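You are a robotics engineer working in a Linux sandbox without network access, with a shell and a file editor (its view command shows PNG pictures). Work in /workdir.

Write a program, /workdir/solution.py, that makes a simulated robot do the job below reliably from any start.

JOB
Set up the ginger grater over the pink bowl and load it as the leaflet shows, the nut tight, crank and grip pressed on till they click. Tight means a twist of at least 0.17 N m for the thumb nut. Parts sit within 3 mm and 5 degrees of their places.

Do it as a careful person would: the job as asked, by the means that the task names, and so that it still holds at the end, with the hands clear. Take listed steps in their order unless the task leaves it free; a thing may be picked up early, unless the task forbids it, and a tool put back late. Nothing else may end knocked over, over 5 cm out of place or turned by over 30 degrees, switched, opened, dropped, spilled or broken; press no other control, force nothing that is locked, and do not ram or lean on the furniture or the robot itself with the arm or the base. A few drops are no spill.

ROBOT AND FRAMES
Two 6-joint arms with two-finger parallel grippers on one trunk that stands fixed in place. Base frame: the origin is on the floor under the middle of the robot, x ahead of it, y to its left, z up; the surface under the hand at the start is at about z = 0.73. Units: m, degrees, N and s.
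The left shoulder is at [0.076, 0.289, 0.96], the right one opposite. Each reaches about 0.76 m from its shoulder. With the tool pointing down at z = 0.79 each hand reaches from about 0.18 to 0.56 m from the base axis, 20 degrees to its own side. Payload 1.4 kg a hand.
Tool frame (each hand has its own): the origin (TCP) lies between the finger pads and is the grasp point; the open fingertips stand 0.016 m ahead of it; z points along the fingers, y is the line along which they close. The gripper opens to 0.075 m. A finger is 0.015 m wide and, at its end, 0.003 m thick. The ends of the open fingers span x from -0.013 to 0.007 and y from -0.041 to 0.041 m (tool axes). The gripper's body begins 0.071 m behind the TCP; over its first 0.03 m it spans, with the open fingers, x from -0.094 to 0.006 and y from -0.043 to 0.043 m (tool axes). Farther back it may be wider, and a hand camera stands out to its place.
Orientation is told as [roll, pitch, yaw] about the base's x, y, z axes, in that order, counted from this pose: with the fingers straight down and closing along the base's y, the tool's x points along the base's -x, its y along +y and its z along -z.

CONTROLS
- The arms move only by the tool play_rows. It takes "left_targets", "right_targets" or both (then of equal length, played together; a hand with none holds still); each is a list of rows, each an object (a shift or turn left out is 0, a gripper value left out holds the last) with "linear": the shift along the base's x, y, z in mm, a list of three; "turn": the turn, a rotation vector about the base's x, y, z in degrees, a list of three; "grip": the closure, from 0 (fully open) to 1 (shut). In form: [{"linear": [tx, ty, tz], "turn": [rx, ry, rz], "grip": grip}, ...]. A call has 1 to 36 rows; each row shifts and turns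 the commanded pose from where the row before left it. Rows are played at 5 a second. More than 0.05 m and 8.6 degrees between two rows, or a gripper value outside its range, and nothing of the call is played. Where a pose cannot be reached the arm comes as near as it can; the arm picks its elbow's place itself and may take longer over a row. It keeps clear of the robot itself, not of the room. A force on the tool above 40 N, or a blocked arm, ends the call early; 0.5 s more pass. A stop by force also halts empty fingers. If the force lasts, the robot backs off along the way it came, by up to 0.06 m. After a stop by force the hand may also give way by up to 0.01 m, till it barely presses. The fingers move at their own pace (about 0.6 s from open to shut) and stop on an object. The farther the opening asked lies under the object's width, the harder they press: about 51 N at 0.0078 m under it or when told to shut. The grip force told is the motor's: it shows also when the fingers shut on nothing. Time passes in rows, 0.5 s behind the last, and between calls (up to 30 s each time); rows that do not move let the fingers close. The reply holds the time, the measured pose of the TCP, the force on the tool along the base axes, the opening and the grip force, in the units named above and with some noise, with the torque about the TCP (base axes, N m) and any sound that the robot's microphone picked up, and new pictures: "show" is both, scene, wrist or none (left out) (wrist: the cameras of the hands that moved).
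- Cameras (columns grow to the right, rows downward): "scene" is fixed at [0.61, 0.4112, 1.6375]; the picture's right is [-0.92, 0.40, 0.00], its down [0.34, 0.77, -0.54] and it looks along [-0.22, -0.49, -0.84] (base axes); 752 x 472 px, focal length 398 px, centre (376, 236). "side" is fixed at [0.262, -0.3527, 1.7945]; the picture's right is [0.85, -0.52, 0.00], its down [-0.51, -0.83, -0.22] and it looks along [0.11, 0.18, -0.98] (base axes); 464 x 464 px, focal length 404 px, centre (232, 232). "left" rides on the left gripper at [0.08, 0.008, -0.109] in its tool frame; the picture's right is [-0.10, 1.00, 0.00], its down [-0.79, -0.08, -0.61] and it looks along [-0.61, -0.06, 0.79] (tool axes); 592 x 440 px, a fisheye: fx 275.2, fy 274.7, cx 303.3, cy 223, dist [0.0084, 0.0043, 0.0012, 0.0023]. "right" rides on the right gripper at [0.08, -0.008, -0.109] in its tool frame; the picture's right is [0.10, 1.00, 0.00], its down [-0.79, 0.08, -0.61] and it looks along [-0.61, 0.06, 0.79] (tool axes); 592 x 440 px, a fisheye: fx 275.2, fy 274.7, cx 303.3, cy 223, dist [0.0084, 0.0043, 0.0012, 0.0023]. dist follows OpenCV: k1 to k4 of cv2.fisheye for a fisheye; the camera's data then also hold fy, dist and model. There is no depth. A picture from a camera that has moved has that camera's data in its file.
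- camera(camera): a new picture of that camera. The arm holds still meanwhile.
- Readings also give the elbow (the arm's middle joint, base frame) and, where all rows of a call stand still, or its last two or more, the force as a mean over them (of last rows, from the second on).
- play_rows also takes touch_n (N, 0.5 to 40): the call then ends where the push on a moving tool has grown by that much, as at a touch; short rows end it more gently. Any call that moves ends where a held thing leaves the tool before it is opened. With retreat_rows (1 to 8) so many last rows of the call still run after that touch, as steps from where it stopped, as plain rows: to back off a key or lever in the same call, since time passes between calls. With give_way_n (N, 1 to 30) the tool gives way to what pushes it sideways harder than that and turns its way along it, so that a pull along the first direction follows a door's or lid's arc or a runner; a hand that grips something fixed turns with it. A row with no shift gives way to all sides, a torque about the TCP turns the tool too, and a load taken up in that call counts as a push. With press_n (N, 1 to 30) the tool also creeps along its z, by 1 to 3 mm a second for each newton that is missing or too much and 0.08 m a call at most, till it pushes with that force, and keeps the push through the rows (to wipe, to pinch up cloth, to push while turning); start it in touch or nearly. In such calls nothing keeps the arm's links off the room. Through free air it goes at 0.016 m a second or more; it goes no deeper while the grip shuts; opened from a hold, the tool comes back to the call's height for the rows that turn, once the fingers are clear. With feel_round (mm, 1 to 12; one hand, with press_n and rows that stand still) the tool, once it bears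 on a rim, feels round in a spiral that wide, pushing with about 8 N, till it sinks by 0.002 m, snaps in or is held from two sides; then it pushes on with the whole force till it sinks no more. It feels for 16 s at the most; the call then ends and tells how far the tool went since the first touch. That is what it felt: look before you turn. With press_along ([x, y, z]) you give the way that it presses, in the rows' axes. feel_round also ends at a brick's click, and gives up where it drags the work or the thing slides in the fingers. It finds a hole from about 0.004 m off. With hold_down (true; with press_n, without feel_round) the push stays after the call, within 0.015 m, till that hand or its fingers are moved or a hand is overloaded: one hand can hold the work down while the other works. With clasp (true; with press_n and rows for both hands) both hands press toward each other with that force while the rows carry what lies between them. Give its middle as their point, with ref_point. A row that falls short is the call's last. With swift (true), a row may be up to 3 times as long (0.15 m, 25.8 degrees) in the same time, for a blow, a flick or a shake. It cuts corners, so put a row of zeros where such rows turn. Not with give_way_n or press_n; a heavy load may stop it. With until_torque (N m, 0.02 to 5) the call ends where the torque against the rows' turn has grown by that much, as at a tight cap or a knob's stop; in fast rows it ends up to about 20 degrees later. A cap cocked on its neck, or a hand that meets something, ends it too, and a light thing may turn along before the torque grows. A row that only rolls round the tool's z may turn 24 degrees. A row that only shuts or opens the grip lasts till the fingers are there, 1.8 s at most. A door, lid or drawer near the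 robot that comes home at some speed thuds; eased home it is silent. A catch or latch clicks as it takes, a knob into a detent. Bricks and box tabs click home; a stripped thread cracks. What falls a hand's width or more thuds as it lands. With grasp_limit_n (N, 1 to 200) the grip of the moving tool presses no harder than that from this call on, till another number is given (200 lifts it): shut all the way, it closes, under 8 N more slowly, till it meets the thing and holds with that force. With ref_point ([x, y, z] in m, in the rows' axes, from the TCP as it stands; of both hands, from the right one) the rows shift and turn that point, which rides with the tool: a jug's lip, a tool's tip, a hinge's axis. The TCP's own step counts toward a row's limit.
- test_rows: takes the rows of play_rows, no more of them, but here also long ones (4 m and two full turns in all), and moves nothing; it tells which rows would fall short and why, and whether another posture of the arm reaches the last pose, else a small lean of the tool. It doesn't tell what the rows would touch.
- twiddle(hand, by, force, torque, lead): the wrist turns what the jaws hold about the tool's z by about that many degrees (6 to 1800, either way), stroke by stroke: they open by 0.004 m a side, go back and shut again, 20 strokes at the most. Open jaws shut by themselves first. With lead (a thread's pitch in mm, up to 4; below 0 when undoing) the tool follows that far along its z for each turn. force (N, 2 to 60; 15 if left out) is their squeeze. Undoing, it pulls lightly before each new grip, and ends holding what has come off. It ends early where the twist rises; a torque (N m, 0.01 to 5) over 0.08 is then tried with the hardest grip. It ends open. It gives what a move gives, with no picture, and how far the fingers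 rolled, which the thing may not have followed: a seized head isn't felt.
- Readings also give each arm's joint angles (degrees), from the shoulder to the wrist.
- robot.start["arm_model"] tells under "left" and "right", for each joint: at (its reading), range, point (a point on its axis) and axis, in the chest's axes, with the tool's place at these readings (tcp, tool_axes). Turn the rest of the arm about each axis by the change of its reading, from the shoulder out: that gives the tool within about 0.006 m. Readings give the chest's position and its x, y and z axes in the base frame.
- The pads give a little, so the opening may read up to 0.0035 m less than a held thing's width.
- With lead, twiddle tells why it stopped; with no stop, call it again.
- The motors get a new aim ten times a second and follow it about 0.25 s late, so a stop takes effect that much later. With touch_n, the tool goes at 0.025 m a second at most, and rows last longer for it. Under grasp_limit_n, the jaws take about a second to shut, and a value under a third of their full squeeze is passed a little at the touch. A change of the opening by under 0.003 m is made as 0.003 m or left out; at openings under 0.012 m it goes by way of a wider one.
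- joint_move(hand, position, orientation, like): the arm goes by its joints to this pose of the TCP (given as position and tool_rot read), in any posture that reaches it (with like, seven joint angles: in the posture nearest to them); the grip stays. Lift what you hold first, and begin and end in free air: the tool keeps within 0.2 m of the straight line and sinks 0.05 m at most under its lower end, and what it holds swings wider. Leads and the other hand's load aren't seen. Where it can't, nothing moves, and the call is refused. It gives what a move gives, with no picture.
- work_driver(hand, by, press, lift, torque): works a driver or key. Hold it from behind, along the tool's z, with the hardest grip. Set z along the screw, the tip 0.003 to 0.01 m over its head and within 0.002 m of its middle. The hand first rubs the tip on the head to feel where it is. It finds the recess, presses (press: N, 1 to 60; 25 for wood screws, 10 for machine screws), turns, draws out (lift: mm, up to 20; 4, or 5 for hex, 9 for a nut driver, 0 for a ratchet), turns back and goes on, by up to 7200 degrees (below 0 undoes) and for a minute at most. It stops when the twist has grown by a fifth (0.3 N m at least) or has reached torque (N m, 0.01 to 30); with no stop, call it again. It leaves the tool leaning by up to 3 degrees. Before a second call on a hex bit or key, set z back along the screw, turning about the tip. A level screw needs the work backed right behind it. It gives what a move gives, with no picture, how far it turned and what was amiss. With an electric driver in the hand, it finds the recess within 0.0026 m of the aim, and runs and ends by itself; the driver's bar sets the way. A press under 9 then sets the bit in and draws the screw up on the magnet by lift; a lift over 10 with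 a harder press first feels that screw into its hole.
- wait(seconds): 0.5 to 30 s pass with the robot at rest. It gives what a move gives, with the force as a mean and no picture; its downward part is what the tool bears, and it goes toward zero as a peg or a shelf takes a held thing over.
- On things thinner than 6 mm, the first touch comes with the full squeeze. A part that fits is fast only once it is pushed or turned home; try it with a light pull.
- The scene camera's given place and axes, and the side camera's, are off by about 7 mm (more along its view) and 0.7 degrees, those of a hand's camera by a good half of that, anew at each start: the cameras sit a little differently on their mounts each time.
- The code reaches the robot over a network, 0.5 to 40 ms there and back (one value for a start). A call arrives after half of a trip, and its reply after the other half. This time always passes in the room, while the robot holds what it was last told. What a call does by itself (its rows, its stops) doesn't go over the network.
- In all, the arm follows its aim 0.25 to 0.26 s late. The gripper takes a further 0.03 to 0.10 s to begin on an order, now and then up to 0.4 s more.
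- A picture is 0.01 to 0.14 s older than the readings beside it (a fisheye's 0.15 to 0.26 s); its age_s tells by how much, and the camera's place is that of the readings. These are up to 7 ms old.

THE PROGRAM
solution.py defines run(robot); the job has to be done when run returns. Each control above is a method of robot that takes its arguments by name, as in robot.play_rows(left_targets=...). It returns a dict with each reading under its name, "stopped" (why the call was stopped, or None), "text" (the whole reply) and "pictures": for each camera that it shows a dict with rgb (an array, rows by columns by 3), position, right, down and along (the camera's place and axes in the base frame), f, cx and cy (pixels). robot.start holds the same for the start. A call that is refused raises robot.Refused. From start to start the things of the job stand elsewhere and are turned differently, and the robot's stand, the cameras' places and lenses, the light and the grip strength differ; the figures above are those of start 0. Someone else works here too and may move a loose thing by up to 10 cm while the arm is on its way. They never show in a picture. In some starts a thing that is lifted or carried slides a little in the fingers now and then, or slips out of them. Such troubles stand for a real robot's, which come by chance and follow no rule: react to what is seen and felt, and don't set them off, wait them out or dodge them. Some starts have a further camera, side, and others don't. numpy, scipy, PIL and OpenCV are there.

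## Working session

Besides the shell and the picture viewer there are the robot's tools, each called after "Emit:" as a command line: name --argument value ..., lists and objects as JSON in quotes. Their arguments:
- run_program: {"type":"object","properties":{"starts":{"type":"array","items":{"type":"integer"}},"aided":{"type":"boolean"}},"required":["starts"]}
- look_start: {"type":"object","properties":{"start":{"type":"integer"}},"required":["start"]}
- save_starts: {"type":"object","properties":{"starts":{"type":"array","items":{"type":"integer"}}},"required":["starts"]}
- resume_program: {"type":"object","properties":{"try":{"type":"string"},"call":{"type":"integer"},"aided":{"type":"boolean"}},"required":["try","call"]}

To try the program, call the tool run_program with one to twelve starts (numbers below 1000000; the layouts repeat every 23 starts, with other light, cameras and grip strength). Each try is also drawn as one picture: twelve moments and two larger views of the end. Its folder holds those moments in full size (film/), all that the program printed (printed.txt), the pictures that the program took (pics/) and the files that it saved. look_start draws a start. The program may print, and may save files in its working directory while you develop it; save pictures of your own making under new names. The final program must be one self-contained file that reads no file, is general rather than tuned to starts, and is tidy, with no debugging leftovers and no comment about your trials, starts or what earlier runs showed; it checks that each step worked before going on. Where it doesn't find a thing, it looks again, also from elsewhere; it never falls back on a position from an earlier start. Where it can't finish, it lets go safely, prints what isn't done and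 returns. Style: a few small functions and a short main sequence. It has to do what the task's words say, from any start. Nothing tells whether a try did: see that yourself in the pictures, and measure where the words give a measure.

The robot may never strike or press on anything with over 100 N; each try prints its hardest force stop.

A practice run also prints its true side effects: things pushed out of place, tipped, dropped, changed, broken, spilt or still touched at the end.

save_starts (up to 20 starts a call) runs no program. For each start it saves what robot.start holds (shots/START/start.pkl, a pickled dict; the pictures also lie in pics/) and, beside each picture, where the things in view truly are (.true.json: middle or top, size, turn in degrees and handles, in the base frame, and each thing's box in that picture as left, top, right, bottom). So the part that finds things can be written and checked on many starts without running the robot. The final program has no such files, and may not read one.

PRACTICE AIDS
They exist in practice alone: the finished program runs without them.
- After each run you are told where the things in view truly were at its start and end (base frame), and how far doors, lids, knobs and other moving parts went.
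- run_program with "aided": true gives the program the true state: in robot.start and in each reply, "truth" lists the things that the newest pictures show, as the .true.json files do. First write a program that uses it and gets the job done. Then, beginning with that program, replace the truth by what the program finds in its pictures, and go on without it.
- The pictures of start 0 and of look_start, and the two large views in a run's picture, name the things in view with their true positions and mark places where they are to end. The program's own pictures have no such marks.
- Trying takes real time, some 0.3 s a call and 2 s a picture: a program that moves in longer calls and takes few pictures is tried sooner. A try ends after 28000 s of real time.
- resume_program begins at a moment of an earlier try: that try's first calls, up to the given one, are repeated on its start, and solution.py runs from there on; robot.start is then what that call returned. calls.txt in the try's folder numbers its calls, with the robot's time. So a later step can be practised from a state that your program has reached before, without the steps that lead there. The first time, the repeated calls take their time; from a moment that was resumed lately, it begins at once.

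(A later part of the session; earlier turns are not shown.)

View /workdir/v/a.png

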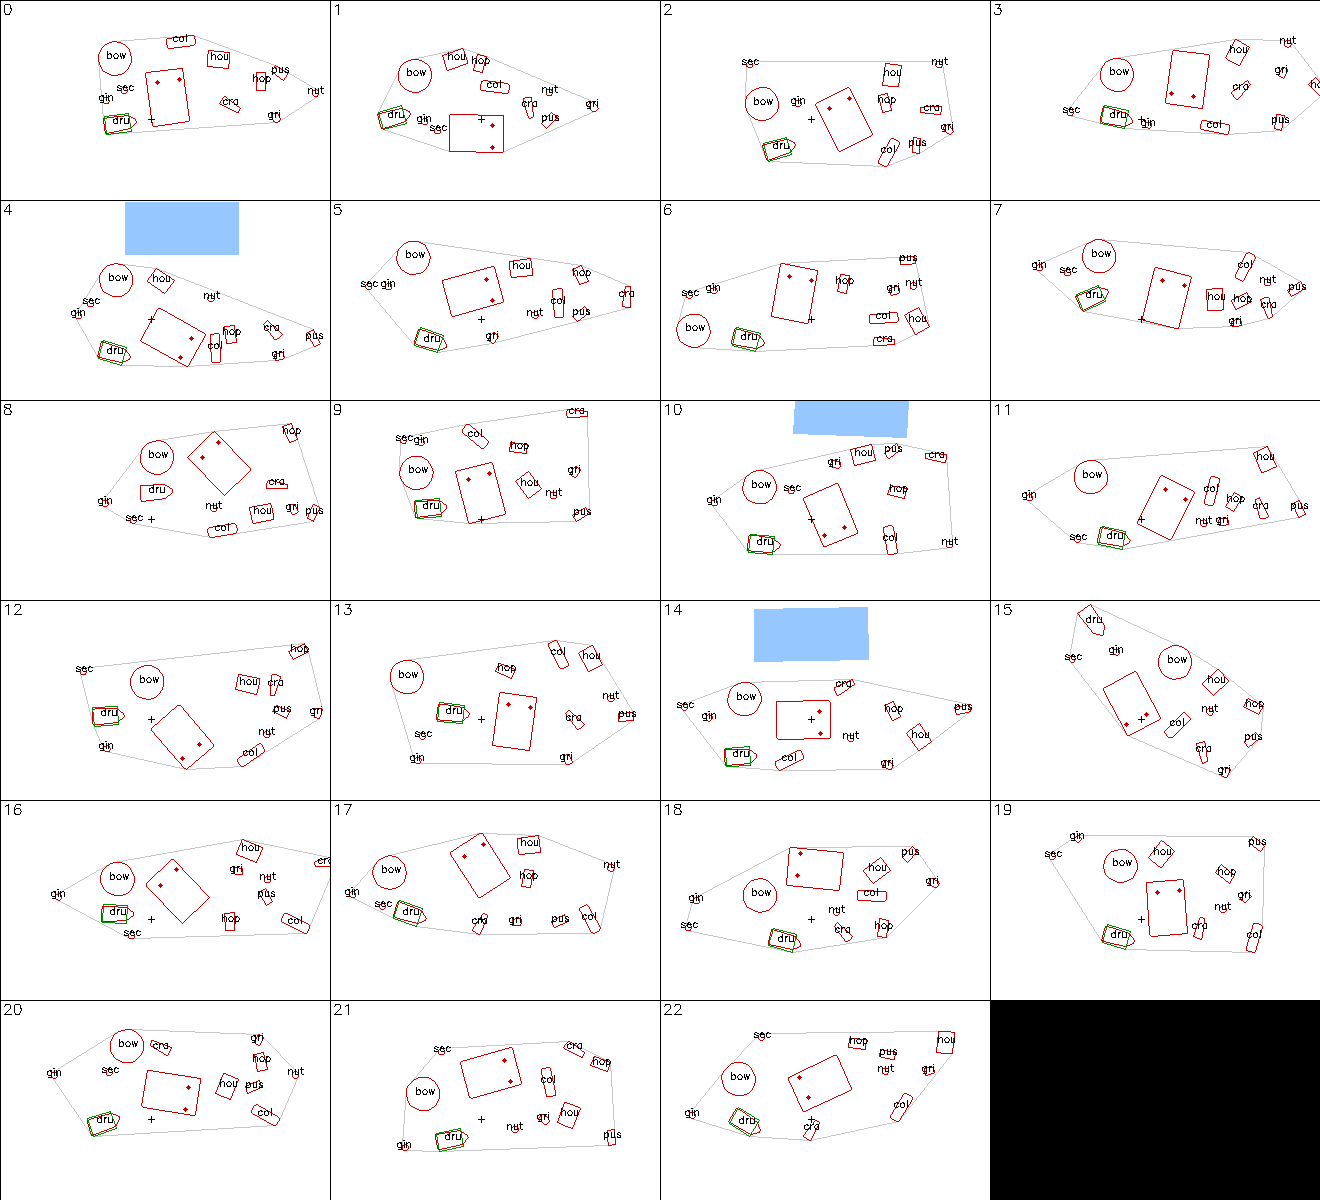

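```bash
cd /workdir/dev; python3 - <<'E'
from sub import *
sub('75','depth + clear, depth + mouth, handicap, arm\n','depth + clear, depth + mouth, handicap, arm\n        self.fold = EYE\n')
sub('75','return self.host.pose @ self.place\n','return self.host.pose @ self.place @ self.fold\n')
sub('75','    seat.place = places[best]\n','    seat.fold = thing.kind.folds[best]\n')
sub('77','seat.place = seat.place @ turn("z", arc[0])','seat.fold = seat.fold @ turn("z", arc[0])')
sub('80','turn("y", -90), 70,','turn("y", -90) @ turn("z", -25), 70,')
sub('80','short=6, arm','short=10, arm')
E
sed -i 's/^X=.*/X=range(320,561,40); Y=range(150,-201,-50); A=(-130,-115,-100,-85,-70)/; s/o\[k\]>6 else/o[k]>7 else/' t_site.py; sed -i "s/f'     {o\[k\]:2.0f}'/f'    {arc:3d}'/" t_site.py; OMP_NUM_THREADS=1 python3 t_site.py
```

```text
yaw -130 [150, 100, 50, 0, -50, -100, -150, -200]
320 hub   9|hub  99|hub  99|hub  99|     70|     70|     70|     70
360      75|    125|hub  99|    115|    110|    105|    100|     90
400      40|    120|    115|    110|    105|    100|     95|     85
440      35|     75|    110|    105|    100|     95|     90|     80
480 cran 99|     30|    105|    105|    100|     90|     85|drum 99
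520 cran 99|     35|seco  8|seco  7|seco  7|     90|drum 99|drum 99
560 cran 99|cran 99|ging 99|ging 99|drum 99|drum 99|drum 99|drum 99
yaw -115 [150, 100, 50, 0, -50, -100, -150, -200]
320      60|     60|     60|     60|     60|drum 99|drum 99|drum 99
360     110|    105|    105|    100|     95|     85|drum 99|drum 99
400      65|    100|    100|     95|     90|     80|     75|drum 99
440      30|    100|     95|     90|     85|     80|     70|     60
480      25|     50|     90|     85|     80|     75|     70|drum 99
520 nut  99|ging  9|seco 99|seco  9|     75|     70|     65|drum 99
560 cran 99|ging 99|ging 99|ging 99|seco 10|drum 99|drum 99|drum 99
yaw -100 [150, 100, 50, 0, -50, -100, -150, -200]
320      70|     70|drum 99|drum 99|drum 99|drum 99|drum 99|drum 99
360      90|     90|     85|drum 99|drum 99|drum 99|drum 99|drum 99
400      90|     85|     80|     75|drum 99|drum 99|drum 99|drum 99
440      45|     80|     75|     70|drum 99|drum 99|drum 99|drum 99
480      40|ging  7|     75|     70|     60|drum 99|drum 99|drum 99
520      40|ging 99|seco 99|ging 99|seco  7|drum 99|drum 99|drum 99
560 hous 99|hous 99|ging 99|ging 99|seco  9|ging  8|drum 99|drum 99
yaw -85 [150, 100, 50, 0, -50, -100, -150, -200]
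320 drum 99|drum 99|drum 99|drum 99|drum 99|drum 99|drum 99|drum 99
360      75|drum 99|drum 99|drum 99|drum 99|drum 99|drum 99|drum 99
400      70|drum 99|drum 99|drum 99|drum 99|drum 99|drum 99|drum 99
440      60|drum 99|drum 99|drum 99|drum 99|drum 99|drum 99|drum 99
480      60|ging  9|drum 99|drum 99|drum 99|drum 99|drum 99|drum 99
520 clam 99|ging 99|drum 99|drum 99|drum 99|drum 99|drum 99|nut  99
560 clam 99|clam 99|nut  99|drum 99|hous 99|hous 99|hous 99|nut  99
yaw -70 [150, 100, 50, 0, -50, -100, -150, -200]
320 drum 99|drum 99|drum 99|drum 99|drum 99|drum 99|drum 99|drum 99
360 drum 99|drum 99|drum 99|drum 99|drum 99|drum 99|drum 99|drum 99
400 drum 99|drum 99|drum 99|drum 99|drum 99|drum 99|drum 99|drum 99
440 drum 99|drum 99|drum 99|drum 99|drum 99|drum 99|drum 99|drum 99
480 drum 99|drum 99|drum 99|drum 99|drum 99|drum 99|drum 99|drum 99
520 drum 99|drum 99|drum 99|drum 99|hous 99|hous 99|drum 99|drum 99
560 drum 99|nut  99|nut  99|hous 99|nut  99|hous 99|hous 99|drum 99
```

```bash
cd /workdir/src; cat > 75_handle.py <<'E'
# ---------------------------------------------------------------- picking up and putting down

class Seat:
    """Where a thing belongs on its host, and for how long a stretch it slides in; the first grasp may leave it short by so much."""

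    def __init__(self, thing, host, place, depth, push=5, clear=20, mouth=8, short=0, handicap=0, arm=None):
        self.thing, self.host, self.place, self.depth, self.push, self.short = thing, host, place, depth, push, short
        self.clear, self.mouth, self.handicap, self.arm, self.fold = depth + clear, depth + mouth, handicap, arm, EYE

    @property
    def pose(self):
        return self.host.pose @ self.place @ self.fold

    @property
    def miss(self):
        return to_step(inv(self.pose) @ self.thing.pose)

    def over(self, height, aside=EYE):
        """The pose of the tool that holds the thing so high over the seat."""
        return self.pose @ aside @ shift(z=height) @ inv(self.thing.place)

    def costs(self, arm):
        pose = self.pose @ shift(z=self.short)
        costs = grasp_costs(arm, self.thing, [pose], pose[:3, 2] * (self.clear - self.short), 10)[0].min(0)
        return costs + (self.handicap if self.arm in (None, arm) else np.inf)


def look(arm, *things):
    """Takes a picture, and tells whether it shows the last of the things."""
    view, world = photograph(arm), arm.world
    grater = [t for t in world.things if t is world.base or t.fitted]
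    together = list(dict.fromkeys(t for t in (*things, *grater) if t in grater))
    if things[0] in grater and len(together) > 1:
        observe(view, *together)
    return [observe(view, thing).score > SEEN for thing in things][-1]


def take_hold(arm, thing, grasp, width):
    set_jaws(arm, opening(width))
    travel(arm, arm.joints_for(thing.pose @ grasp @ shift(z=-50)))
    for back in (22, 0, 0):
        if not look(arm, thing) and back and not thing.fitted:
            raise Setback(f"the {thing.name} is not where it was")
        glide(arm, thing.pose @ grasp @ shift(z=-back))
    settle(arm, thing.pose @ grasp)
    arm.busy = True
    set_jaws(arm, 0, thing.kind.squeeze)
    if not -min(4.5, 0.75 * width) < arm.width - width < 3:
        raise Setback(f"the fingers did not close on the {thing.name}")


def pick(arm, thing, grasp, width):
    take_hold(arm, thing, grasp, width)
    thing.hang_on(arm)
    thing.loosen(spread(1.5, 3))
    arm.pinch = arm.width
    glide(arm, shift(*LIFT) @ arm.pose)
    look(arm, thing)


def let_go(arm, parent=None):
    drive({arm: arm.read}, 0.4)
    if arm.held:
        arm.held.hang_on(parent)
    arm.busy = False
    set_jaws(arm, arm.width + 14)
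    glide(arm, arm.pose @ shift(z=-45))


def carry_to(arm, seat):
    """Carries the held thing to just over its seat, turned the way that suits the arm best."""
    thing = seat.thing
    poses = seat.host.pose @ seat.place @ thing.kind.folds @ shift(z=[[seat.short], [seat.clear]])
    joints = arm.joints_for(poses @ inv(thing.place))
    room, gap = slack(joints).min(0), elbow_room(arm, thing, joints[0], arm.width + 12)
    best = np.argmax(np.minimum(room, 20) + gap - norm(joints[0] - arm.read) / 20 + 10 * np.minimum(np.minimum(room, gap), 3))
    seat.fold = thing.kind.folds[best]
    travel(arm, joints[1, best])


def set_down(arm, pose):
    thing = arm.held
    seat = Seat(thing, arm.world, pose, 0, clear=LIFT[2])
    carry_to(arm, seat)
    look(arm, thing)
    glide(arm, seat.over(18))
    nudge(arm, seat.over(14))
    slide(arm, -EYE[2, :3], 30, 1)
    let_go(arm, arm.world)
    lay_down(thing, shift(*(thing.pose - pose)[:2, 3]) @ pose, 8)


def fetch(thing, goal, pick_up=True):
    """Hands a thing on by way of the table till one grasp takes it to its goal. Tells the arm for that grasp."""
    for _ in range(6):
        locate(thing)
        arm, grasp, width, stop = next_hop(thing, goal)
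        if stop is not None or pick_up:
            rest(arm.other)
            pick(arm, thing, grasp, width)
        if stop is None:
            return arm
        set_down(arm, stop)
    raise Setback(f"the {thing.name} does not get to where it is needed")


def put_aside(arm):
    """Sets the held thing down on the handiest free spot."""
    thing = arm.held
    spots = free_spots(thing)
    joints = arm.joints_for((shift(z=[[0], [LIFT[2]]]) @ spots)[:, :, None] @ thing.kind.folds @ inv(thing.place))
    room = slack(joints).min(0)
    spot, fold = np.nonzero(room > 2)
    gap = elbow_room(arm, thing, joints[0, spot, fold], arm.width + 14)
    if not (gap > 2).any():
        raise Setback(f"there is no room to put the {thing.name} down")
    costs = 10 / room[spot, fold] + 12 / np.maximum(gap - 2, 0.01) + norm(spots[spot, :3, 3] - thing.middle) / 300
    set_down(arm, spots[spot[costs.argmin()]])


def clear_away(thing):
    spots = free_spots(thing)[:60]
    put_aside(fetch(thing, lambda arm: grasp_costs(arm, thing, spots, LIFT).min((0, 1), initial=np.inf)))


# ---------------------------------------------------------------- fitting things

def watch(seat, arms):
    return any([look(arm, seat.host, seat.thing) for arm in arms])


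def frame_mouth(arm, seat):
    """Brings the other hand's camera to bear on where the thing goes in."""
    mouth = at(seat.pose, (0, 0, seat.mouth))
    across = [seat.pose[:3, 2], unit(mouth - arm.camera.pose[:3, 3])]
    if not arm.other.busy:
        with contextlib.suppress(Blocked):
            point_camera(arm.other, mouth, [seat.thing, seat.host], across, booked=[arm.joints_for(seat.over(seat.short))])
    watch(seat, [arm.other])


def enter(arm, seat, until):
    """Finds the way into the seat by light touches that spiral out from where the pictures show it."""
    watch(seat, [arm])
    frame_mouth(arm, seat)
    glide(arm, seat.over(seat.depth + 9))
    for touch in range(16):
        if touch % 6 == 5:
            frame_mouth(arm, seat)
        aside = turn("z", 137.5 * touch) @ shift(0.55 * touch ** 0.5) @ turn("z", 1.2 * math.sin(touch) - 137.5 * touch)
        for height in (6, 4.5, 3, 1.5, 0):
            nudge(arm, seat.over(seat.depth + height, aside))
            if height == 6:
                hover = arm.aim
            if height == 6 and touch % 3 == 2 or height in (6, 3) and touch == 0:
                watch(seat, arm.world.arms)
        trim = arm.aim - arm.read
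        slide(arm, -seat.pose[:3, 2], seat.miss[2] - until, 2)
        if seat.miss[2] < until + 2:
            return drive({arm: arm.read + trim}, 0.25)
        drive({arm: hover + (hover - arm.read) / 2}, 0.25)
        seat.thing.loosen(spread(0.3, 0.7))
    raise Setback(f"the {seat.thing.name} does not go in")


def insert(arm, seat):
    carry_to(arm, seat)
    enter(arm, seat, max(seat.depth - 7, 0))
    slide(arm, -seat.pose[:3, 2], seat.miss[2] + (4 if seat.push else 3 - seat.short), seat.push)
    if seat.miss[2] > seat.short + 4:
        slide(arm, seat.pose[:3, 2], seat.clear - seat.miss[2], 6)
        raise Setback(f"the {seat.thing.name} sticks")
    let_go(arm, seat.host)
    confirm(seat)


def confirm(seat):
    """Takes the thing as fitted, if a camera sees it so."""
    thing, arms = seat.thing, seat.thing.world.arms
    play = spread(2, 2, 0.5, 3, 3, 0) if not seat.push else spread(0.4, 0.4, 4, 1, 1, 3) if seat.short else spread(0.4, 0.5)
    thing.put(seat.host, seat.place @ shift(z=np.clip(seat.miss[2], 0, seat.short * bool(seat.push))), play)
    seat.host.loosen(spread(0.5, 0.8) * seat.host.fitted)
    if watch(seat, arms):
        return
    for arm in [arm for arm in arms if not arm.busy] * 2:
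        with contextlib.suppress(Blocked):
            rest(arm.other)
            point_camera(arm, thing.middle, [thing], [unit(thing.middle - arm.camera.pose[:3, 3])])
            if watch(seat, [arm]):
                return
    lose(thing)
    raise Setback(f"the {thing.name} is not seen in its place")


E
cat > 76_base.py <<'E'
# ---------------------------------------------------------------- dragging the base to where both arms can work on it

DRAG_WAYS, DRAG_STEPS = np.exp(1j * np.radians(np.arange(0, 360, 20))), np.arange(15.0, 166, 15)
FRICTION_RADIUS = 85


def flat(points):
    """Points on the table as complex numbers."""
    return points[..., 0] + 1j * points[..., 1]


def off_site(spot, heading):
    """Under 1 where every step of the job is in reach."""
    yaw = wrap(np.degrees(np.angle(heading)) + 108 - 0.08 * spot.imag)
    return (((spot.real - 405) / 75) ** 4 + (spot.imag / 115) ** 4 + (yaw / 17) ** 4) ** 0.25


def drags_from(spot, heading):
    """The spots and headings that the base goes through, by start, post, direction of pull and step."""
    lever = (heading[:, None] * flat(POSTS))[:, :, None, None] / DRAG_WAYS[:, None]
    angle = 2 * np.arctan(np.tan(np.angle(lever) / 2) * np.exp(-abs(lever) * DRAG_STEPS / FRICTION_RADIUS ** 2))
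    return np.broadcast_arrays(spot[:, None, None, None] + np.outer(DRAG_WAYS, DRAG_STEPS),
                               heading[:, None, None, None] * np.exp(1j * (angle - np.angle(lever))))


def base_gaps(things, spot, heading, front=100):
    """The gap between the base, which may be taken to reach farther at its crank end, and each thing."""
    gaps = []
    for thing in things:
        points = np.unique((flat(at(thing.pose, thing.kind.skin)) / 8).round()) * 8
        local = (points[abs(points - points.mean()) >= np.median(abs(points - points.mean()))] - spot[..., None]) / heading[..., None]
        gaps.append(np.maximum(np.maximum(local.real - front, -local.real - 100), abs(local.imag) - 70).min(-1))
    return np.stack(gaps, -1)


def plan_drags(world):
    """Few and short drags, each a post and a path, that bring the base on site; and the things that are in their way."""
    things = [world.cradle, world.drum] + [t for t in world.loose if t not in (world.base, world.drum)]
    spot, heading = flat(world.base.pose[None, :3, 3]), flat(world.base.pose[None, :3, 0])
    margins, tolls = np.minimum(base_gaps(things, spot, heading) - 3, 22), np.array([9, 9] + [1.3] * (len(things) - 2))
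    effort, hit, plans, best = np.zeros(1), np.zeros((1, len(things)), bool), [[]], (np.inf,)
    for depth in range(7):
        cramped, off = hit | (base_gaps(things, spot, heading, 165) < np.where(tolls < 9, 22, margins)), off_site(spot, heading)
        totals = effort + cramped @ tolls + off + 20 * np.maximum(off - (0.7 if depth else 1), 0)
        if totals.min() < best[0]:
            best = totals.min(), plans[totals.argmin()], list(itertools.compress(things[2:], cramped[totals.argmin(), 2:]))
        if best[0] < effort.min() + 1.5:
            break
        spots, headings = drags_from(spot, heading)
        corners = spots[..., None] + headings[..., None] * (95 + 65j, 95 - 65j, -95 + 65j, -95 - 65j)
        posts = spots + headings * flat(POSTS)[:, None, None]
        risks = (np.maximum(-on_top(world, np.stack([corners.real, corners.imag], -1)) - 10, 0)
                 + np.maximum(np.hypot(posts.real - 60, abs(posts.imag) - 300) - 580, 0) / 10 + np.maximum(270 - posts.real, 0) / 10)
        efforts = effort[:, None, None, None] + 1 + (DRAG_STEPS / 200) ** 2 + risks.cumsum(-1) / 10
        hits = hit[:, None, None, None] | np.logical_or.accumulate(base_gaps(things, spots, headings) < margins, -2)
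        order = np.argsort((efforts + hits @ tolls + 0.6 * off_site(spots, headings)).ravel())[:20000]
        cells = (spots.ravel()[order] / 25).round() + 100 * (np.angle(headings.ravel()[order]) * 4).round()
        kept = np.unravel_index(order[np.sort(np.unique(cells, return_index=True)[1])[:200]], spots.shape)
        plans = [plans[i] + [(post, spots[i, post, way, :step + 1], headings[i, post, way, :step + 1])] for i, post, way, step in zip(*kept)]
        spot, heading, effort, hit = spots[kept], headings[kept], efforts[kept], hits[kept]
    return best[1:]


def haul(arm, moves, way):
    """Takes the tool along a level path, leaning on the arm's springs as hard as the base's friction calls for."""
    start, force = arm.pose, 9 * way
    for move in moves:
        goal = arm.joints_for(shift(*move) @ start)
        for _ in range(14):
            drive({arm: goal + arm.strain(goal, force)}, 0.2)
            lag = (move + (start - arm.pose)[:3, 3]) * (1, 1, 0)
            if norm(force) > 32:
                raise Setback("the base does not slide")
            force = force + 0.1 * lag
            if norm(lag) < 11:
                break


def drag(world, post, spots, headings):
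    base, kind = world.base, POST_HOLDS[post]
    moves = at(on_table(spots.real, spots.imag, np.angle(headings, deg=True)), [POSTS[post]])[:, 0] - at(base.pose, POSTS[post])
    moves[:, 2], way = 0, unit([spots[-1].real - base.pose[0, 3], spots[-1].imag - base.pose[1, 3], 0])
    costs = {arm: grasp_costs(arm, base, [base.pose, shift(*moves[-1]) @ base.pose], (0, 0, 0), 24, 20 * way, kind).max(0)[0]
             - abs((base.pose @ kind.grasps)[:, :3, 1] @ way) for arm in world.arms}
    arm = min(costs, key=lambda arm: costs[arm].min())
    if np.isinf(costs[arm].min()):
        raise Setback("no grasp suits the base")
    rest(arm.other)
    take_hold(arm, base, shift(z=-2.5) @ kind.grasps[costs[arm].argmin()], kind.widths[0])
    try:
        haul(arm, moves, way)
        lay_down(base, on_table(spots[-1].real, spots[-1].imag, np.angle(headings[-1], deg=True)), 15)
    finally:
        let_go(arm)


def site_base(world):
    for _ in range(20):
        locate(world.base)
        drags, in_the_way = plan_drags(world)
        path = [world.base.pose, *(on_table(s.real, s.imag, np.angle(h, deg=True)) for _, *way in drags for s, h in zip(*way))]
        world.kept = np.array([*path, path[-1] @ shift(90), path[-1] @ shift(-40)])
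        if in_the_way:
            clear_away(in_the_way[0])
        elif drags:
            drag(world, *drags[0])
        else:
            return
    raise Setback("the base does not get to where both arms reach it")


E
cd ../dev; python3 - <<'E'
from sub import *
sub('10','''    """A step did not work out."""
''','''    """A step did not work out."""


class Blocked(Setback):
    """An arm does not get to where it was to go."""
''')
sub('60','raise Setback("the robot was in its own way")','raise Blocked("the robot was in its own way")')
sub('65','raise Setback(f"the {arm.side} arm has no free way")','raise Blocked(f"the {arm.side} arm has no free way")')
sub('65','raise Setback(f"the {arm.side} arm was held up")','raise Blocked(f"the {arm.side} arm was held up")')
sub('65','''        with contextlib.suppress(Setback):
            return travel(arm, joints)
    raise Setback(''','''        with contextlib.suppress(Blocked):
            return travel(arm, joints)
    raise Blocked(''')
sub('60','        self.busy = False\n','        self.busy, self.pinch = False, 0.0\n')
sub('30','HUB_PRESS = ','''POSTS = np.array([(60, 30, 25), (60, -52.1, 25)])
POST_HOLDS = [Kind(BASE.shape, [(width, pinch(post, yaw, 5, tilts=range(-40, 41, 10))) for yaw in range(0, 180, 15)])
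              for post, width in zip(POSTS, (8, 5.8))]
HUB_PRESS = ''')
redef('67','grasp_costs','''
def elbow_room(arm, thing, joints, widths):
    """How much room the arm has round it while it handles a thing, for each set of joint angles."""
    centres, radii = arm_balls(arm, joints, widths)
    gaps = [gap_to(obstacles(arm.world, thing), centres, radii), 4 * ((centres[..., 2] - 1.2 * radii).min(1) - TABLE),
            15 + fence_gap(arm.world, centres, radii) / 4]
    return np.min(gaps + [gap_to_arm(arm.other, [arm.other.read], centres, radii)] if arm.other.busy else gaps, 0)


def grasp_costs(arm, thing, poses, away, spare=24, push=(0, 0, 0), kind=None):
    """How awkward it is to hold the thing, by pose, fold and grasp, and to move it away so far."""
    kind = kind or thing.kind
    if len(poses) > 4:
        return np.vstack([grasp_costs(arm, thing, poses[i:i + 4], away, spare, push, kind) for i in range(0, len(poses), 4)])
    tools = (np.array(poses)[:, None] @ kind.folds)[:, :, None] @ kind.grasps
    costs = np.full(tools.shape[:3], np.inf)
    index = np.argwhere(sound_grasps(kind) & (tools[..., 2, 2] < 0.1))
    tools = tools[tuple(index.T)]
    joints = arm.joints_for(np.array([tools, tools @ shift(z=-45), shift(*away) @ tools]))
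    strain = arm.strain(joints[0], push) if norm(push) else 0 * joints[0]
    room = np.minimum(slack(joints).min(0), slack(joints[0] + strain))
    keep = room > 2
    if keep.any():
        widths = np.tile(opening(kind.widths[index[keep, 2]], spare), 3)
        gap = elbow_room(arm, thing, joints[:, keep].reshape(-1, 6), widths).reshape(3, -1).min(0)
        tilt = np.degrees(np.arccos(np.clip(-tools[keep, 2, 2], -1, 1)))
        effort = norm(strain[keep]) / 15 if norm(push) else tilt / 45
        costs[tuple(index[keep].T)] = np.where(gap > 2.5, 10 / room[keep] + 12 / np.maximum(gap, 1) + effort ** 2, np.inf)
    return costs
''')
sub('70','def take_in(','''def lose(thing):
    """Takes a thing to lie somewhere under where it was last."""
    lay_down(thing, on_table(*thing.pose[:2, 3]) @ thing.kind.rests[0])
    thing.known, thing.lead = 0.01, 0.0


def take_in(''')
sub('60','''    if reply["stopped"]:
''','''        if (thing := arm.held) and arm.width < 0.4 * arm.pinch:
            lose(thing)
            raise Setback(f"the {thing.name} slipped out of the fingers")
    if reply["stopped"]:
''')
E
cat > ../src/77_nut.py <<'E'
# ---------------------------------------------------------------- the thumb nut

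UPRIGHT = NUT.grasps[:, 2, 2] < -0.999


def free_arc(arm, seat, grasp):
    """The longest clockwise run of turns, from the nut's seat, that the hand can make round it."""
    angles = np.arange(0, -720, -5)
    joints = arm.joints_for(seat.pose @ turn("z", angles) @ grasp)
    free = (slack(joints) > 6) & (gap_to(obstacles(arm.world, seat.thing), *hand_balls(arm.links(joints)[-1], 31)) > 2)
    runs = [[angle for angle, _ in run] for good, run in itertools.groupby(zip(angles, free), lambda pair: pair[1]) if good]
    return max(runs, key=len, default=[0])


def twist(arm, axis, angle, push, stride=8):
    """Turns the tool clockwise round the z of a pose, and pushes down that z meanwhile. Tells the twist in N m that is left on it."""
    angles = np.linspace(0, -angle, 2 + int(abs(angle) / stride))
    goals = arm.joints_for(axis @ turn("z", angles) @ inv(axis) @ arm.pose)
    play({arm: goals + arm.strain(goals, -push * axis[:3, 2])})
    return (arm.aim - arm.read)[5] * STIFFNESS[5] / 1000


def start_nut(arm, seat):
    """Sets the held nut on the stud and turns it till a light pull no longer lifts it."""
    for _ in range(4):
        arc = free_arc(arm, seat, inv(seat.thing.place))
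        seat.fold = seat.fold @ turn("z", arc[0])
        travel(arm, arm.joints_for(seat.over(seat.depth + 16)))
        enter(arm, seat, seat.depth - 4)
        rest(arm.other)
        twist(arm, seat.pose, arc[0] - arc[-1], 4)
        drive({arm: arm.read})
        if slide(arm, seat.pose[:3, 2], 7, 2) < 4:
            return seat.thing.hang_on(seat.host)
        glide(arm, shift(z=10) @ arm.pose)
    raise Setback("the nut does not catch its thread")


def regrip_nut(arm, seat, angle, squeeze):
    drive({arm: arm.read})
    set_jaws(arm, 32)
    tool = seat.pose @ shift(z=1.5) @ turn("z", angle) @ NUT.grasps[UPRIGHT][0]
    twist(arm, seat.pose, wrap(yaw_of(arm.pose) - yaw_of(tool) + 90) - 90, 0)
    settle(arm, tool, 1.2, 3)
    set_jaws(arm, 0, squeeze)
    if arm.width < 20:
        raise Setback("the fingers missed the nut")


def tighten(arm, seat):
    """Runs the nut down with a grip that slips before the thread suffers, and then measures the twist."""
    arc = free_arc(arm, seat, NUT.grasps[UPRIGHT][0])
    if not arm.busy:
        take_hold(arm, seat.thing, inv(seat.thing.pose) @ seat.pose @ shift(z=1.5) @ turn("z", arc[0]) @ NUT.grasps[UPRIGHT][0], 24.2)
    for stroke in range(2600 // max(arc[0] - arc[-1] - 8, 25)):
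        regrip_nut(arm, seat, arc[0], 35)
        if stroke % 8 == 7:
            look(arm, seat.host)
        if twist(arm, seat.pose, arc[0] - arc[-1] - 7 * (stroke % 3), 0) > 0.17:
            regrip_nut(arm, seat, arc[0] - 8, 200)
            if any(twist(arm, seat.pose, 5, 0) > 0.38 for _ in range(12)):
                return
    raise Setback("the nut does not get tight")


def fit_nut(world):
    seat = Seat(world.nut, world.base, shift(60, -52.1, 22.4), 9.3, handicap=np.where(UPRIGHT, 0, np.inf))
    arm = seat.arm = max(world.arms, key=lambda arm: len(free_arc(arm, seat, NUT.grasps[UPRIGHT][0])))
    if not world.nut.fitted:
        start_nut(fetch(world.nut, seat.costs), seat)
    tighten(arm, seat)
    let_go(arm)
    confirm(seat)


E
cat ../src/78_crank.py | sed -n '/^def crank_angle/,$p' > /tmp/ca.py; cat > ../src/78_crank.py <<'E'
# ---------------------------------------------------------------- the drum, the crank and its grip

DRUM_PLACE = shift(-2.8, 0, 52.3) @ turn("y", -90)
CRANK_PLACE = shift(z=-44.6) @ turn("x", 180) @ turn("z", -90)
GRIP_PLACE = shift(56, 0, 14)


def fit_drum(world):
    """Slides the drum in, rolled as far as the arm's reach calls for."""
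    seats = [Seat(world.drum, world.housing, DRUM_PLACE @ turn("z", -roll), 70, clear=38, mouth=-25, short=10, arm=world.left)
             for roll in (0, 9, 18, 27)]
    lifting = grasp_costs(world.left, world.drum, [world.drum.pose], LIFT)[0]
    fit_part(min(seats, key=lambda seat: (lifting + seat.costs(world.left)).min() + seats.index(seat) / 3))


def back_drum(world):
    """Takes hold of the drum with the left hand, and keeps it pushed into the housing."""
    arm, drum, way = world.left, world.drum, -world.drum.pose[:3, 2]
    take_hold(arm, drum, *best_grasp(arm, drum, DRUM, 28 * way))
    drive({arm: arm.read})
    slide(arm, way, 20, 6)
    drive({arm: arm.read + arm.strain(arm.read, 3 * way)})
    drum.put(world.housing, DRUM_PLACE @ turn("z", yaw_of(inv(DRUM_PLACE) @ drum.place)), spread(0.6, 0.6, 1.5, 1, 1, 3))
    world.housing.loosen(spread(0.7, 1))


def press_crank(arm, crank):
    """Presses the hub on with the fingertips, while the other hand pushes back, till it clicks."""
    world, way = arm.world, -crank.pose[:3, 2]
    touch, _ = best_grasp(arm, crank, HUB_PRESS, 25 * way)
    set_jaws(arm, 0)
    travel(arm, arm.joints_for(crank.pose @ shift(z=35) @ touch))
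    for height in (15, 0, -3):
        look(arm, world.housing, crank)
        glide(arm, crank.pose @ shift(z=height) @ touch)
    settle(arm, crank.pose @ shift(z=-3) @ touch)
    slide(arm, way, 15, 2)
    starts = {each: each.read for each in world.arms}
    for force in itertools.takewhile(lambda _: not world.clicked, range(5, 36, 3)):
        pushes = {arm: force * way, arm.other: -(force + 4) * way}
        drive({each: start + each.strain(start, pushes[each]) for each, start in starts.items()}, 0.1)
    drive({arm: starts[arm], arm.other: starts[arm.other] + arm.other.strain(starts[arm.other], -3 * way)}, 0.15)
    glide(arm, shift(*-40 * way) @ arm.pose)


def fit_crank(world):
    hub_hidden = np.where(CRANK.grasps[:, 0, 0] > 0, 20, 0)
    seat = Seat(world.crank, world.drum, CRANK_PLACE, 13.9, push=3, short=14, handicap=hub_hidden, arm=world.right)
    if not world.crank.fitted:
        later = Seat(world.grip, world.drum, CRANK_PLACE @ GRIP_PLACE, 16, short=8, arm=world.right)
        fetch(world.grip, later.costs, pick_up=False)
        fetch(world.crank, seat.costs)
        world.clicked = False
    back_drum(world)
    if not world.crank.fitted:
        insert(world.right, seat)
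    if not world.clicked:
        press_crank(world.right, world.crank)
        confirm(seat)
    if not world.clicked:
        raise Setback("the crank does not click")


def fit_grip(world):
    """Slides the grip on its pin, and squeezes it home with the jaws across it and the crank."""
    arm, grip = world.right, world.grip
    seat = Seat(grip, world.crank, GRIP_PLACE, 16, push=3, short=8, arm=arm)
    if not world.left.busy:
        turn_crank(world, 90, 15)
    if not grip.fitted:
        world.clicked = False
        fit_part(seat)
    if not world.clicked:
        take_hold(arm, grip, *best_grasp(arm, grip, GRIP_CLAMP))
        let_go(arm)
        confirm(seat)
    if not world.clicked:
        raise Setback("the grip does not click")


E
cat /tmp/ca.py >> ../src/78_crank.py; cat >> ../src/78_crank.py <<'E'
def hang_crank(world):
    """Turns the drum till the crank hangs straight down, and leaves it pushed home."""
    for stroke in range(7):
        if world.left.busy:
            let_go(world.left)
        angle = crank_angle(world)
        if stroke and abs(angle) < 2.5:
            return
        back_drum(world)
        twist(world.left, world.drum.pose, np.clip(angle, -30, 30), 4, 4)
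    raise Setback("the crank does not hang straight down")


E
python3 - <<'E'
from sub import *
sub('78','''    if not world.left.busy:
        turn_crank(world, 90, 15)
''','')
sub('78','''        world.clicked = False
    back_drum(world)
''','''        world.clicked = False
    if not world.left.busy:
        back_drum(world)
''')
sub('75','def confirm(seat):','''def fit_part(seat):
    insert(fetch(seat.thing, seat.costs), seat)


def confirm(seat):''')
E
cat > ../src/80_job.py <<'E'
# ---------------------------------------------------------------- the job

def steps(w):
    """The steps in the leaflet's order, each a name, a function and its argument."""
    return [("finding the parts", survey, w),
            ("setting the base in reach", site_base, w),
            ("bowl", fit_part, Seat(w.bowl, w.base, shift(-39, 0, 15.7), 3, push=2)),
            ("column", fit_part, Seat(w.column, w.base, shift(60, -11, 15.2), 15.8)),
            ("thumb nut", fit_nut, w),
            ("housing", fit_part, Seat(w.housing, w.column, shift(-5.5, 11, 52), 18)),
            ("drum", fit_drum, w),
            ("crank", fit_crank, w),
            ("grip", fit_grip, w),
            ("letting the crank hang", hang_crank, w),
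            ("hopper", fit_part, Seat(w.hopper, w.housing, shift(-1.5, 0, 83.6), 13.4)),
            ("first ginger", fit_part, Seat(w.ginger, w.hopper, shift(13.5, 0, -7), 63, push=0, short=42)),
            ("second ginger", fit_part, Seat(w.second_ginger, w.hopper, shift(-13.5, 0, -7), 63, push=0, short=42)),
            ("pusher", fit_part, Seat(w.pusher, w.hopper, shift(z=29), 27, push=2))]


def free_hands(arms):
    """Puts down what the hands carry, and lets go of what they hold."""
    for arm in arms:
        with contextlib.suppress(Setback):
            if arm.held:
                put_aside(arm)
            elif arm.busy:
                let_go(arm)


def attempt(world, name, step, argument):
    """Tries a step a few times, and tells whether it worked. The drum stays held while the crank stands out sideways."""
    for _ in range(5):
        try:
            step(argument)
            return True
        except (Setback, world.robot.Refused) as trouble:
            print(f"{name}: {trouble}")
            free_hands([world.right] if name in ("crank", "grip") and world.crank.fitted else world.arms)
    return False


def run(robot):
    world = World(robot)
    left = [name for name, *_ in itertools.dropwhile(lambda step: attempt(world, *step), steps(world))]
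    free_hands(world.arms)
    for arm in world.arms:
        with contextlib.suppress(Setback):
            rest(arm)
    print("Not done: " + ", ".join(left) if left else "The grater is set up and loaded.")
E
cat > t_drag.py <<'E'
exec(open('t_lay.py').read().split("if __name__=='__main__': sheet")[0])
ims=[]
for i in range(23):
    w=full(i); t0=time.time(); d,way=plan_drags(w)
    print(i,[(int(p),len(s)*15) for p,s,h in d],[t.name for t in way],np.round(d[-1][1][-1]) if d else '',round(np.angle(d[-1][2][-1],deg=True)) if d else '',round(time.time()-t0,1))
    ims.append(draw(w,i,[on_table(s[-1].real,s[-1].imag,np.angle(h[-1],deg=True)) for p,s,h in d]))
sheet(ims,4)
E
sed -i 's/^    w=world(i); w.table=/    w=world(i); w.cradle.put(w,w.drum.pose@inv(DRUM.rests[0])@shift(-9),spread(0)); w.cradle.known=1.; w.table=/' t_lay.py; python3 t_drag.py
```

```text
0 [(0, 120), (1, 105)] ['housing', 'crank'] (430-37j) -106 1.2
1 [(0, 75), (1, 30)] ['crank'] (371+33j) -100 0.6
2 [(0, 120), (1, 90), (0, 60), (1, 60)] [] (374-32j) -110 0.9
3 [(1, 75), (1, 120), (0, 105)] ['column'] (450-57j) -122 1.1
4 [(0, 30), (1, 45)] [] (370+18j) -111 0.3
5 [(0, 45)] [] (442+66j) -97 0.0
6 [(1, 90), (0, 90)] [] (370+24j) -97 0.4
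7 [(0, 90), (1, 135)] [] (440+13j) -104 0.3
8 [(1, 15), (1, 75), (0, 45), (1, 45), (1, 150)] ['housing', 'column', 'nut'] (487-155j) -107 1.7
9 [(0, 135), (1, 105)] ['housing', 'hopper'] (450+12j) -106 1.0
10 [(1, 45), (0, 60)] [] (418-21j) -109 0.3
11 [(0, 75), (0, 30), (1, 135)] [] (446+50j) -95 0.6
12 [(0, 45), (1, 15)] [] (368-71j) -118 0.2
13 [(1, 45), (0, 135), (1, 105)] [] (388-40j) -102 0.5
14 [(0, 45)] ['nut'] (370+35j) -101 0.2
15 [(1, 75)] ['column'] (425+12j) -109 0.3
16 [(1, 60), (0, 90), (1, 90), (1, 90)] [] (401-14j) -109 0.8
17 [(0, 120), (1, 75), (0, 60), (1, 150)] ['crank', 'grip'] (418+70j) -95 1.8
18 [(1, 135), (1, 75), (0, 60), (1, 90), (0, 60), (1, 60)] ['bowl', 'crank', 'nut'] (436+100j) -105 1.8
19 [(1, 45), (0, 120), (1, 120)] ['crank'] (409-17j) -109 0.9
20 [(1, 45)] [] (433-23j) -114 0.0
21 [(0, 105)] ['nut'] (453+51j) -112 0.5
22 [(1, 120), (0, 135), (1, 165)] [] (452-29j) -114 1.0
```

```bash
cd /workdir; ls; ls src dev; wc -l src/*.py; cat src/10_geometry.py
```

```text
L
S
dev
old
pics
runs
shots
solution.py
src
start0
v
dev:
build.py
d_base.py
d_crank.py
d_fing.py
d_fing2.py
d_fing3.py
d_hous.py
d_more.py
d_more2.py
dims.py
e_arm.py
e_arm2.py
gather.py
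hooks.py
kin_test.py
layouts.py
lib0.py
load.py
m1.py
m2.py
m3.py
m4.py
raw.py
show.py
sub.py
t1.py
t_aa.py
t_aa2.py
t_b3.py
t_body.py
t_body2.py
t_col.py
t_dbg.py
t_dbg2.py
t_dbg3.py
t_drag.py
t_find.py
t_fit.py
t_lay.py
t_plan.py
t_scan.py
t_site.py
vw.py

src:
10_geometry.py
15_kinematics.py
20_shapes.py
30_parts.py
40_vision.py
50_world.py
60_arm.py
65_plan.py
67_grasps.py
70_find.py
75_handle.py
76_base.py
77_nut.py
78_crank.py
80_job.py
   92 src/10_geometry.py
   43 src/15_kinematics.py
  123 src/20_shapes.py
   97 src/30_parts.py
  154 src/40_vision.py
  162 src/50_world.py
  143 src/60_arm.py
  163 src/65_plan.py
   92 src/67_grasps.py
  173 src/70_find.py
  198 src/75_handle.py
  111 src/76_base.py
   75 src/77_nut.py
  107 src/78_crank.py
   50 src/80_job.py
 1783 total
"""Assembles the ginger grater. Lengths are in mm, angles in degrees, poses are 4 x 4 matrices."""
import contextlib
import functools
import itertools
import math

import cv2
import numpy as np
from scipy.sparse.csgraph import dijkstra
from scipy.spatial import ConvexHull
from scipy.spatial.distance import cdist

TABLE = 730.0
EYE = np.eye(4)


class Setback(Exception):
    """A step did not work out."""


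class Blocked(Setback):
    """An arm does not get to where it was to go."""


# ---------------------------------------------------------------- poses

def shift(x=0.0, y=0.0, z=0.0):
    pose = np.zeros(np.broadcast(x, y, z).shape + (4, 4)) + EYE
    pose[..., 0, 3], pose[..., 1, 3], pose[..., 2, 3] = x, y, z
    return pose


def turn(axis, angle):
    i, j = {"x": (1, 2), "y": (2, 0), "z": (0, 1)}[axis]
    pose = np.zeros(np.shape(angle) + (4, 4)) + EYE
    pose[..., i, i] = pose[..., j, j] = np.cos(np.radians(angle))
    pose[..., j, i] = np.sin(np.radians(angle))
    pose[..., i, j] = -pose[..., j, i]
    return pose


inv = np.linalg.inv


def at(pose, points):
    origin = pose[:3, 3] if pose.ndim == 2 else pose[..., None, :3, 3]
    return np.asarray(points, float) @ pose[..., :3, :3].swapaxes(-1, -2) + origin


def from_step(step):
    """The pose for a step: a shift and a rotation vector, six numbers in all."""
    pose = shift(*step[:3])
    pose[:3, :3] = cv2.Rodrigues(np.radians(np.asarray(step[3:], float)))[0]
    return pose


def to_step(pose):
    return np.r_[pose[:3, 3], np.degrees(cv2.Rodrigues(pose[:3, :3])[0].ravel())]


def carry(pose):
    """The matrix that turns a small step in the pose's own axes into the same step in the outer axes."""
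    matrix = np.kron(np.eye(2), pose[:3, :3])
    matrix[:3, 3:] = np.radians(np.cross(pose[:3, 3], pose[:3, :3].T).T)
    return matrix


def on_table(x, y, yaw=0.0):
    return shift(x, y, TABLE) @ turn("z", yaw)


def yaw_of(pose):
    return np.degrees(np.arctan2(pose[..., 1, 0], pose[..., 0, 0]))


def wrap(angle, period=360):
    return (angle + period / 2) % period - period / 2


def norm(vectors):
    return np.sqrt((np.asarray(vectors) ** 2).sum(-1))


def unit(vectors):
    return np.asarray(vectors) / (norm(vectors)[..., None] + 1e-12)


def spread(*deviations):
    """A covariance from six standard deviations, or from one for shifts and one for turns."""
    return np.diag(np.square(np.repeat(deviations, 6 // len(deviations)).astype(float)))
```

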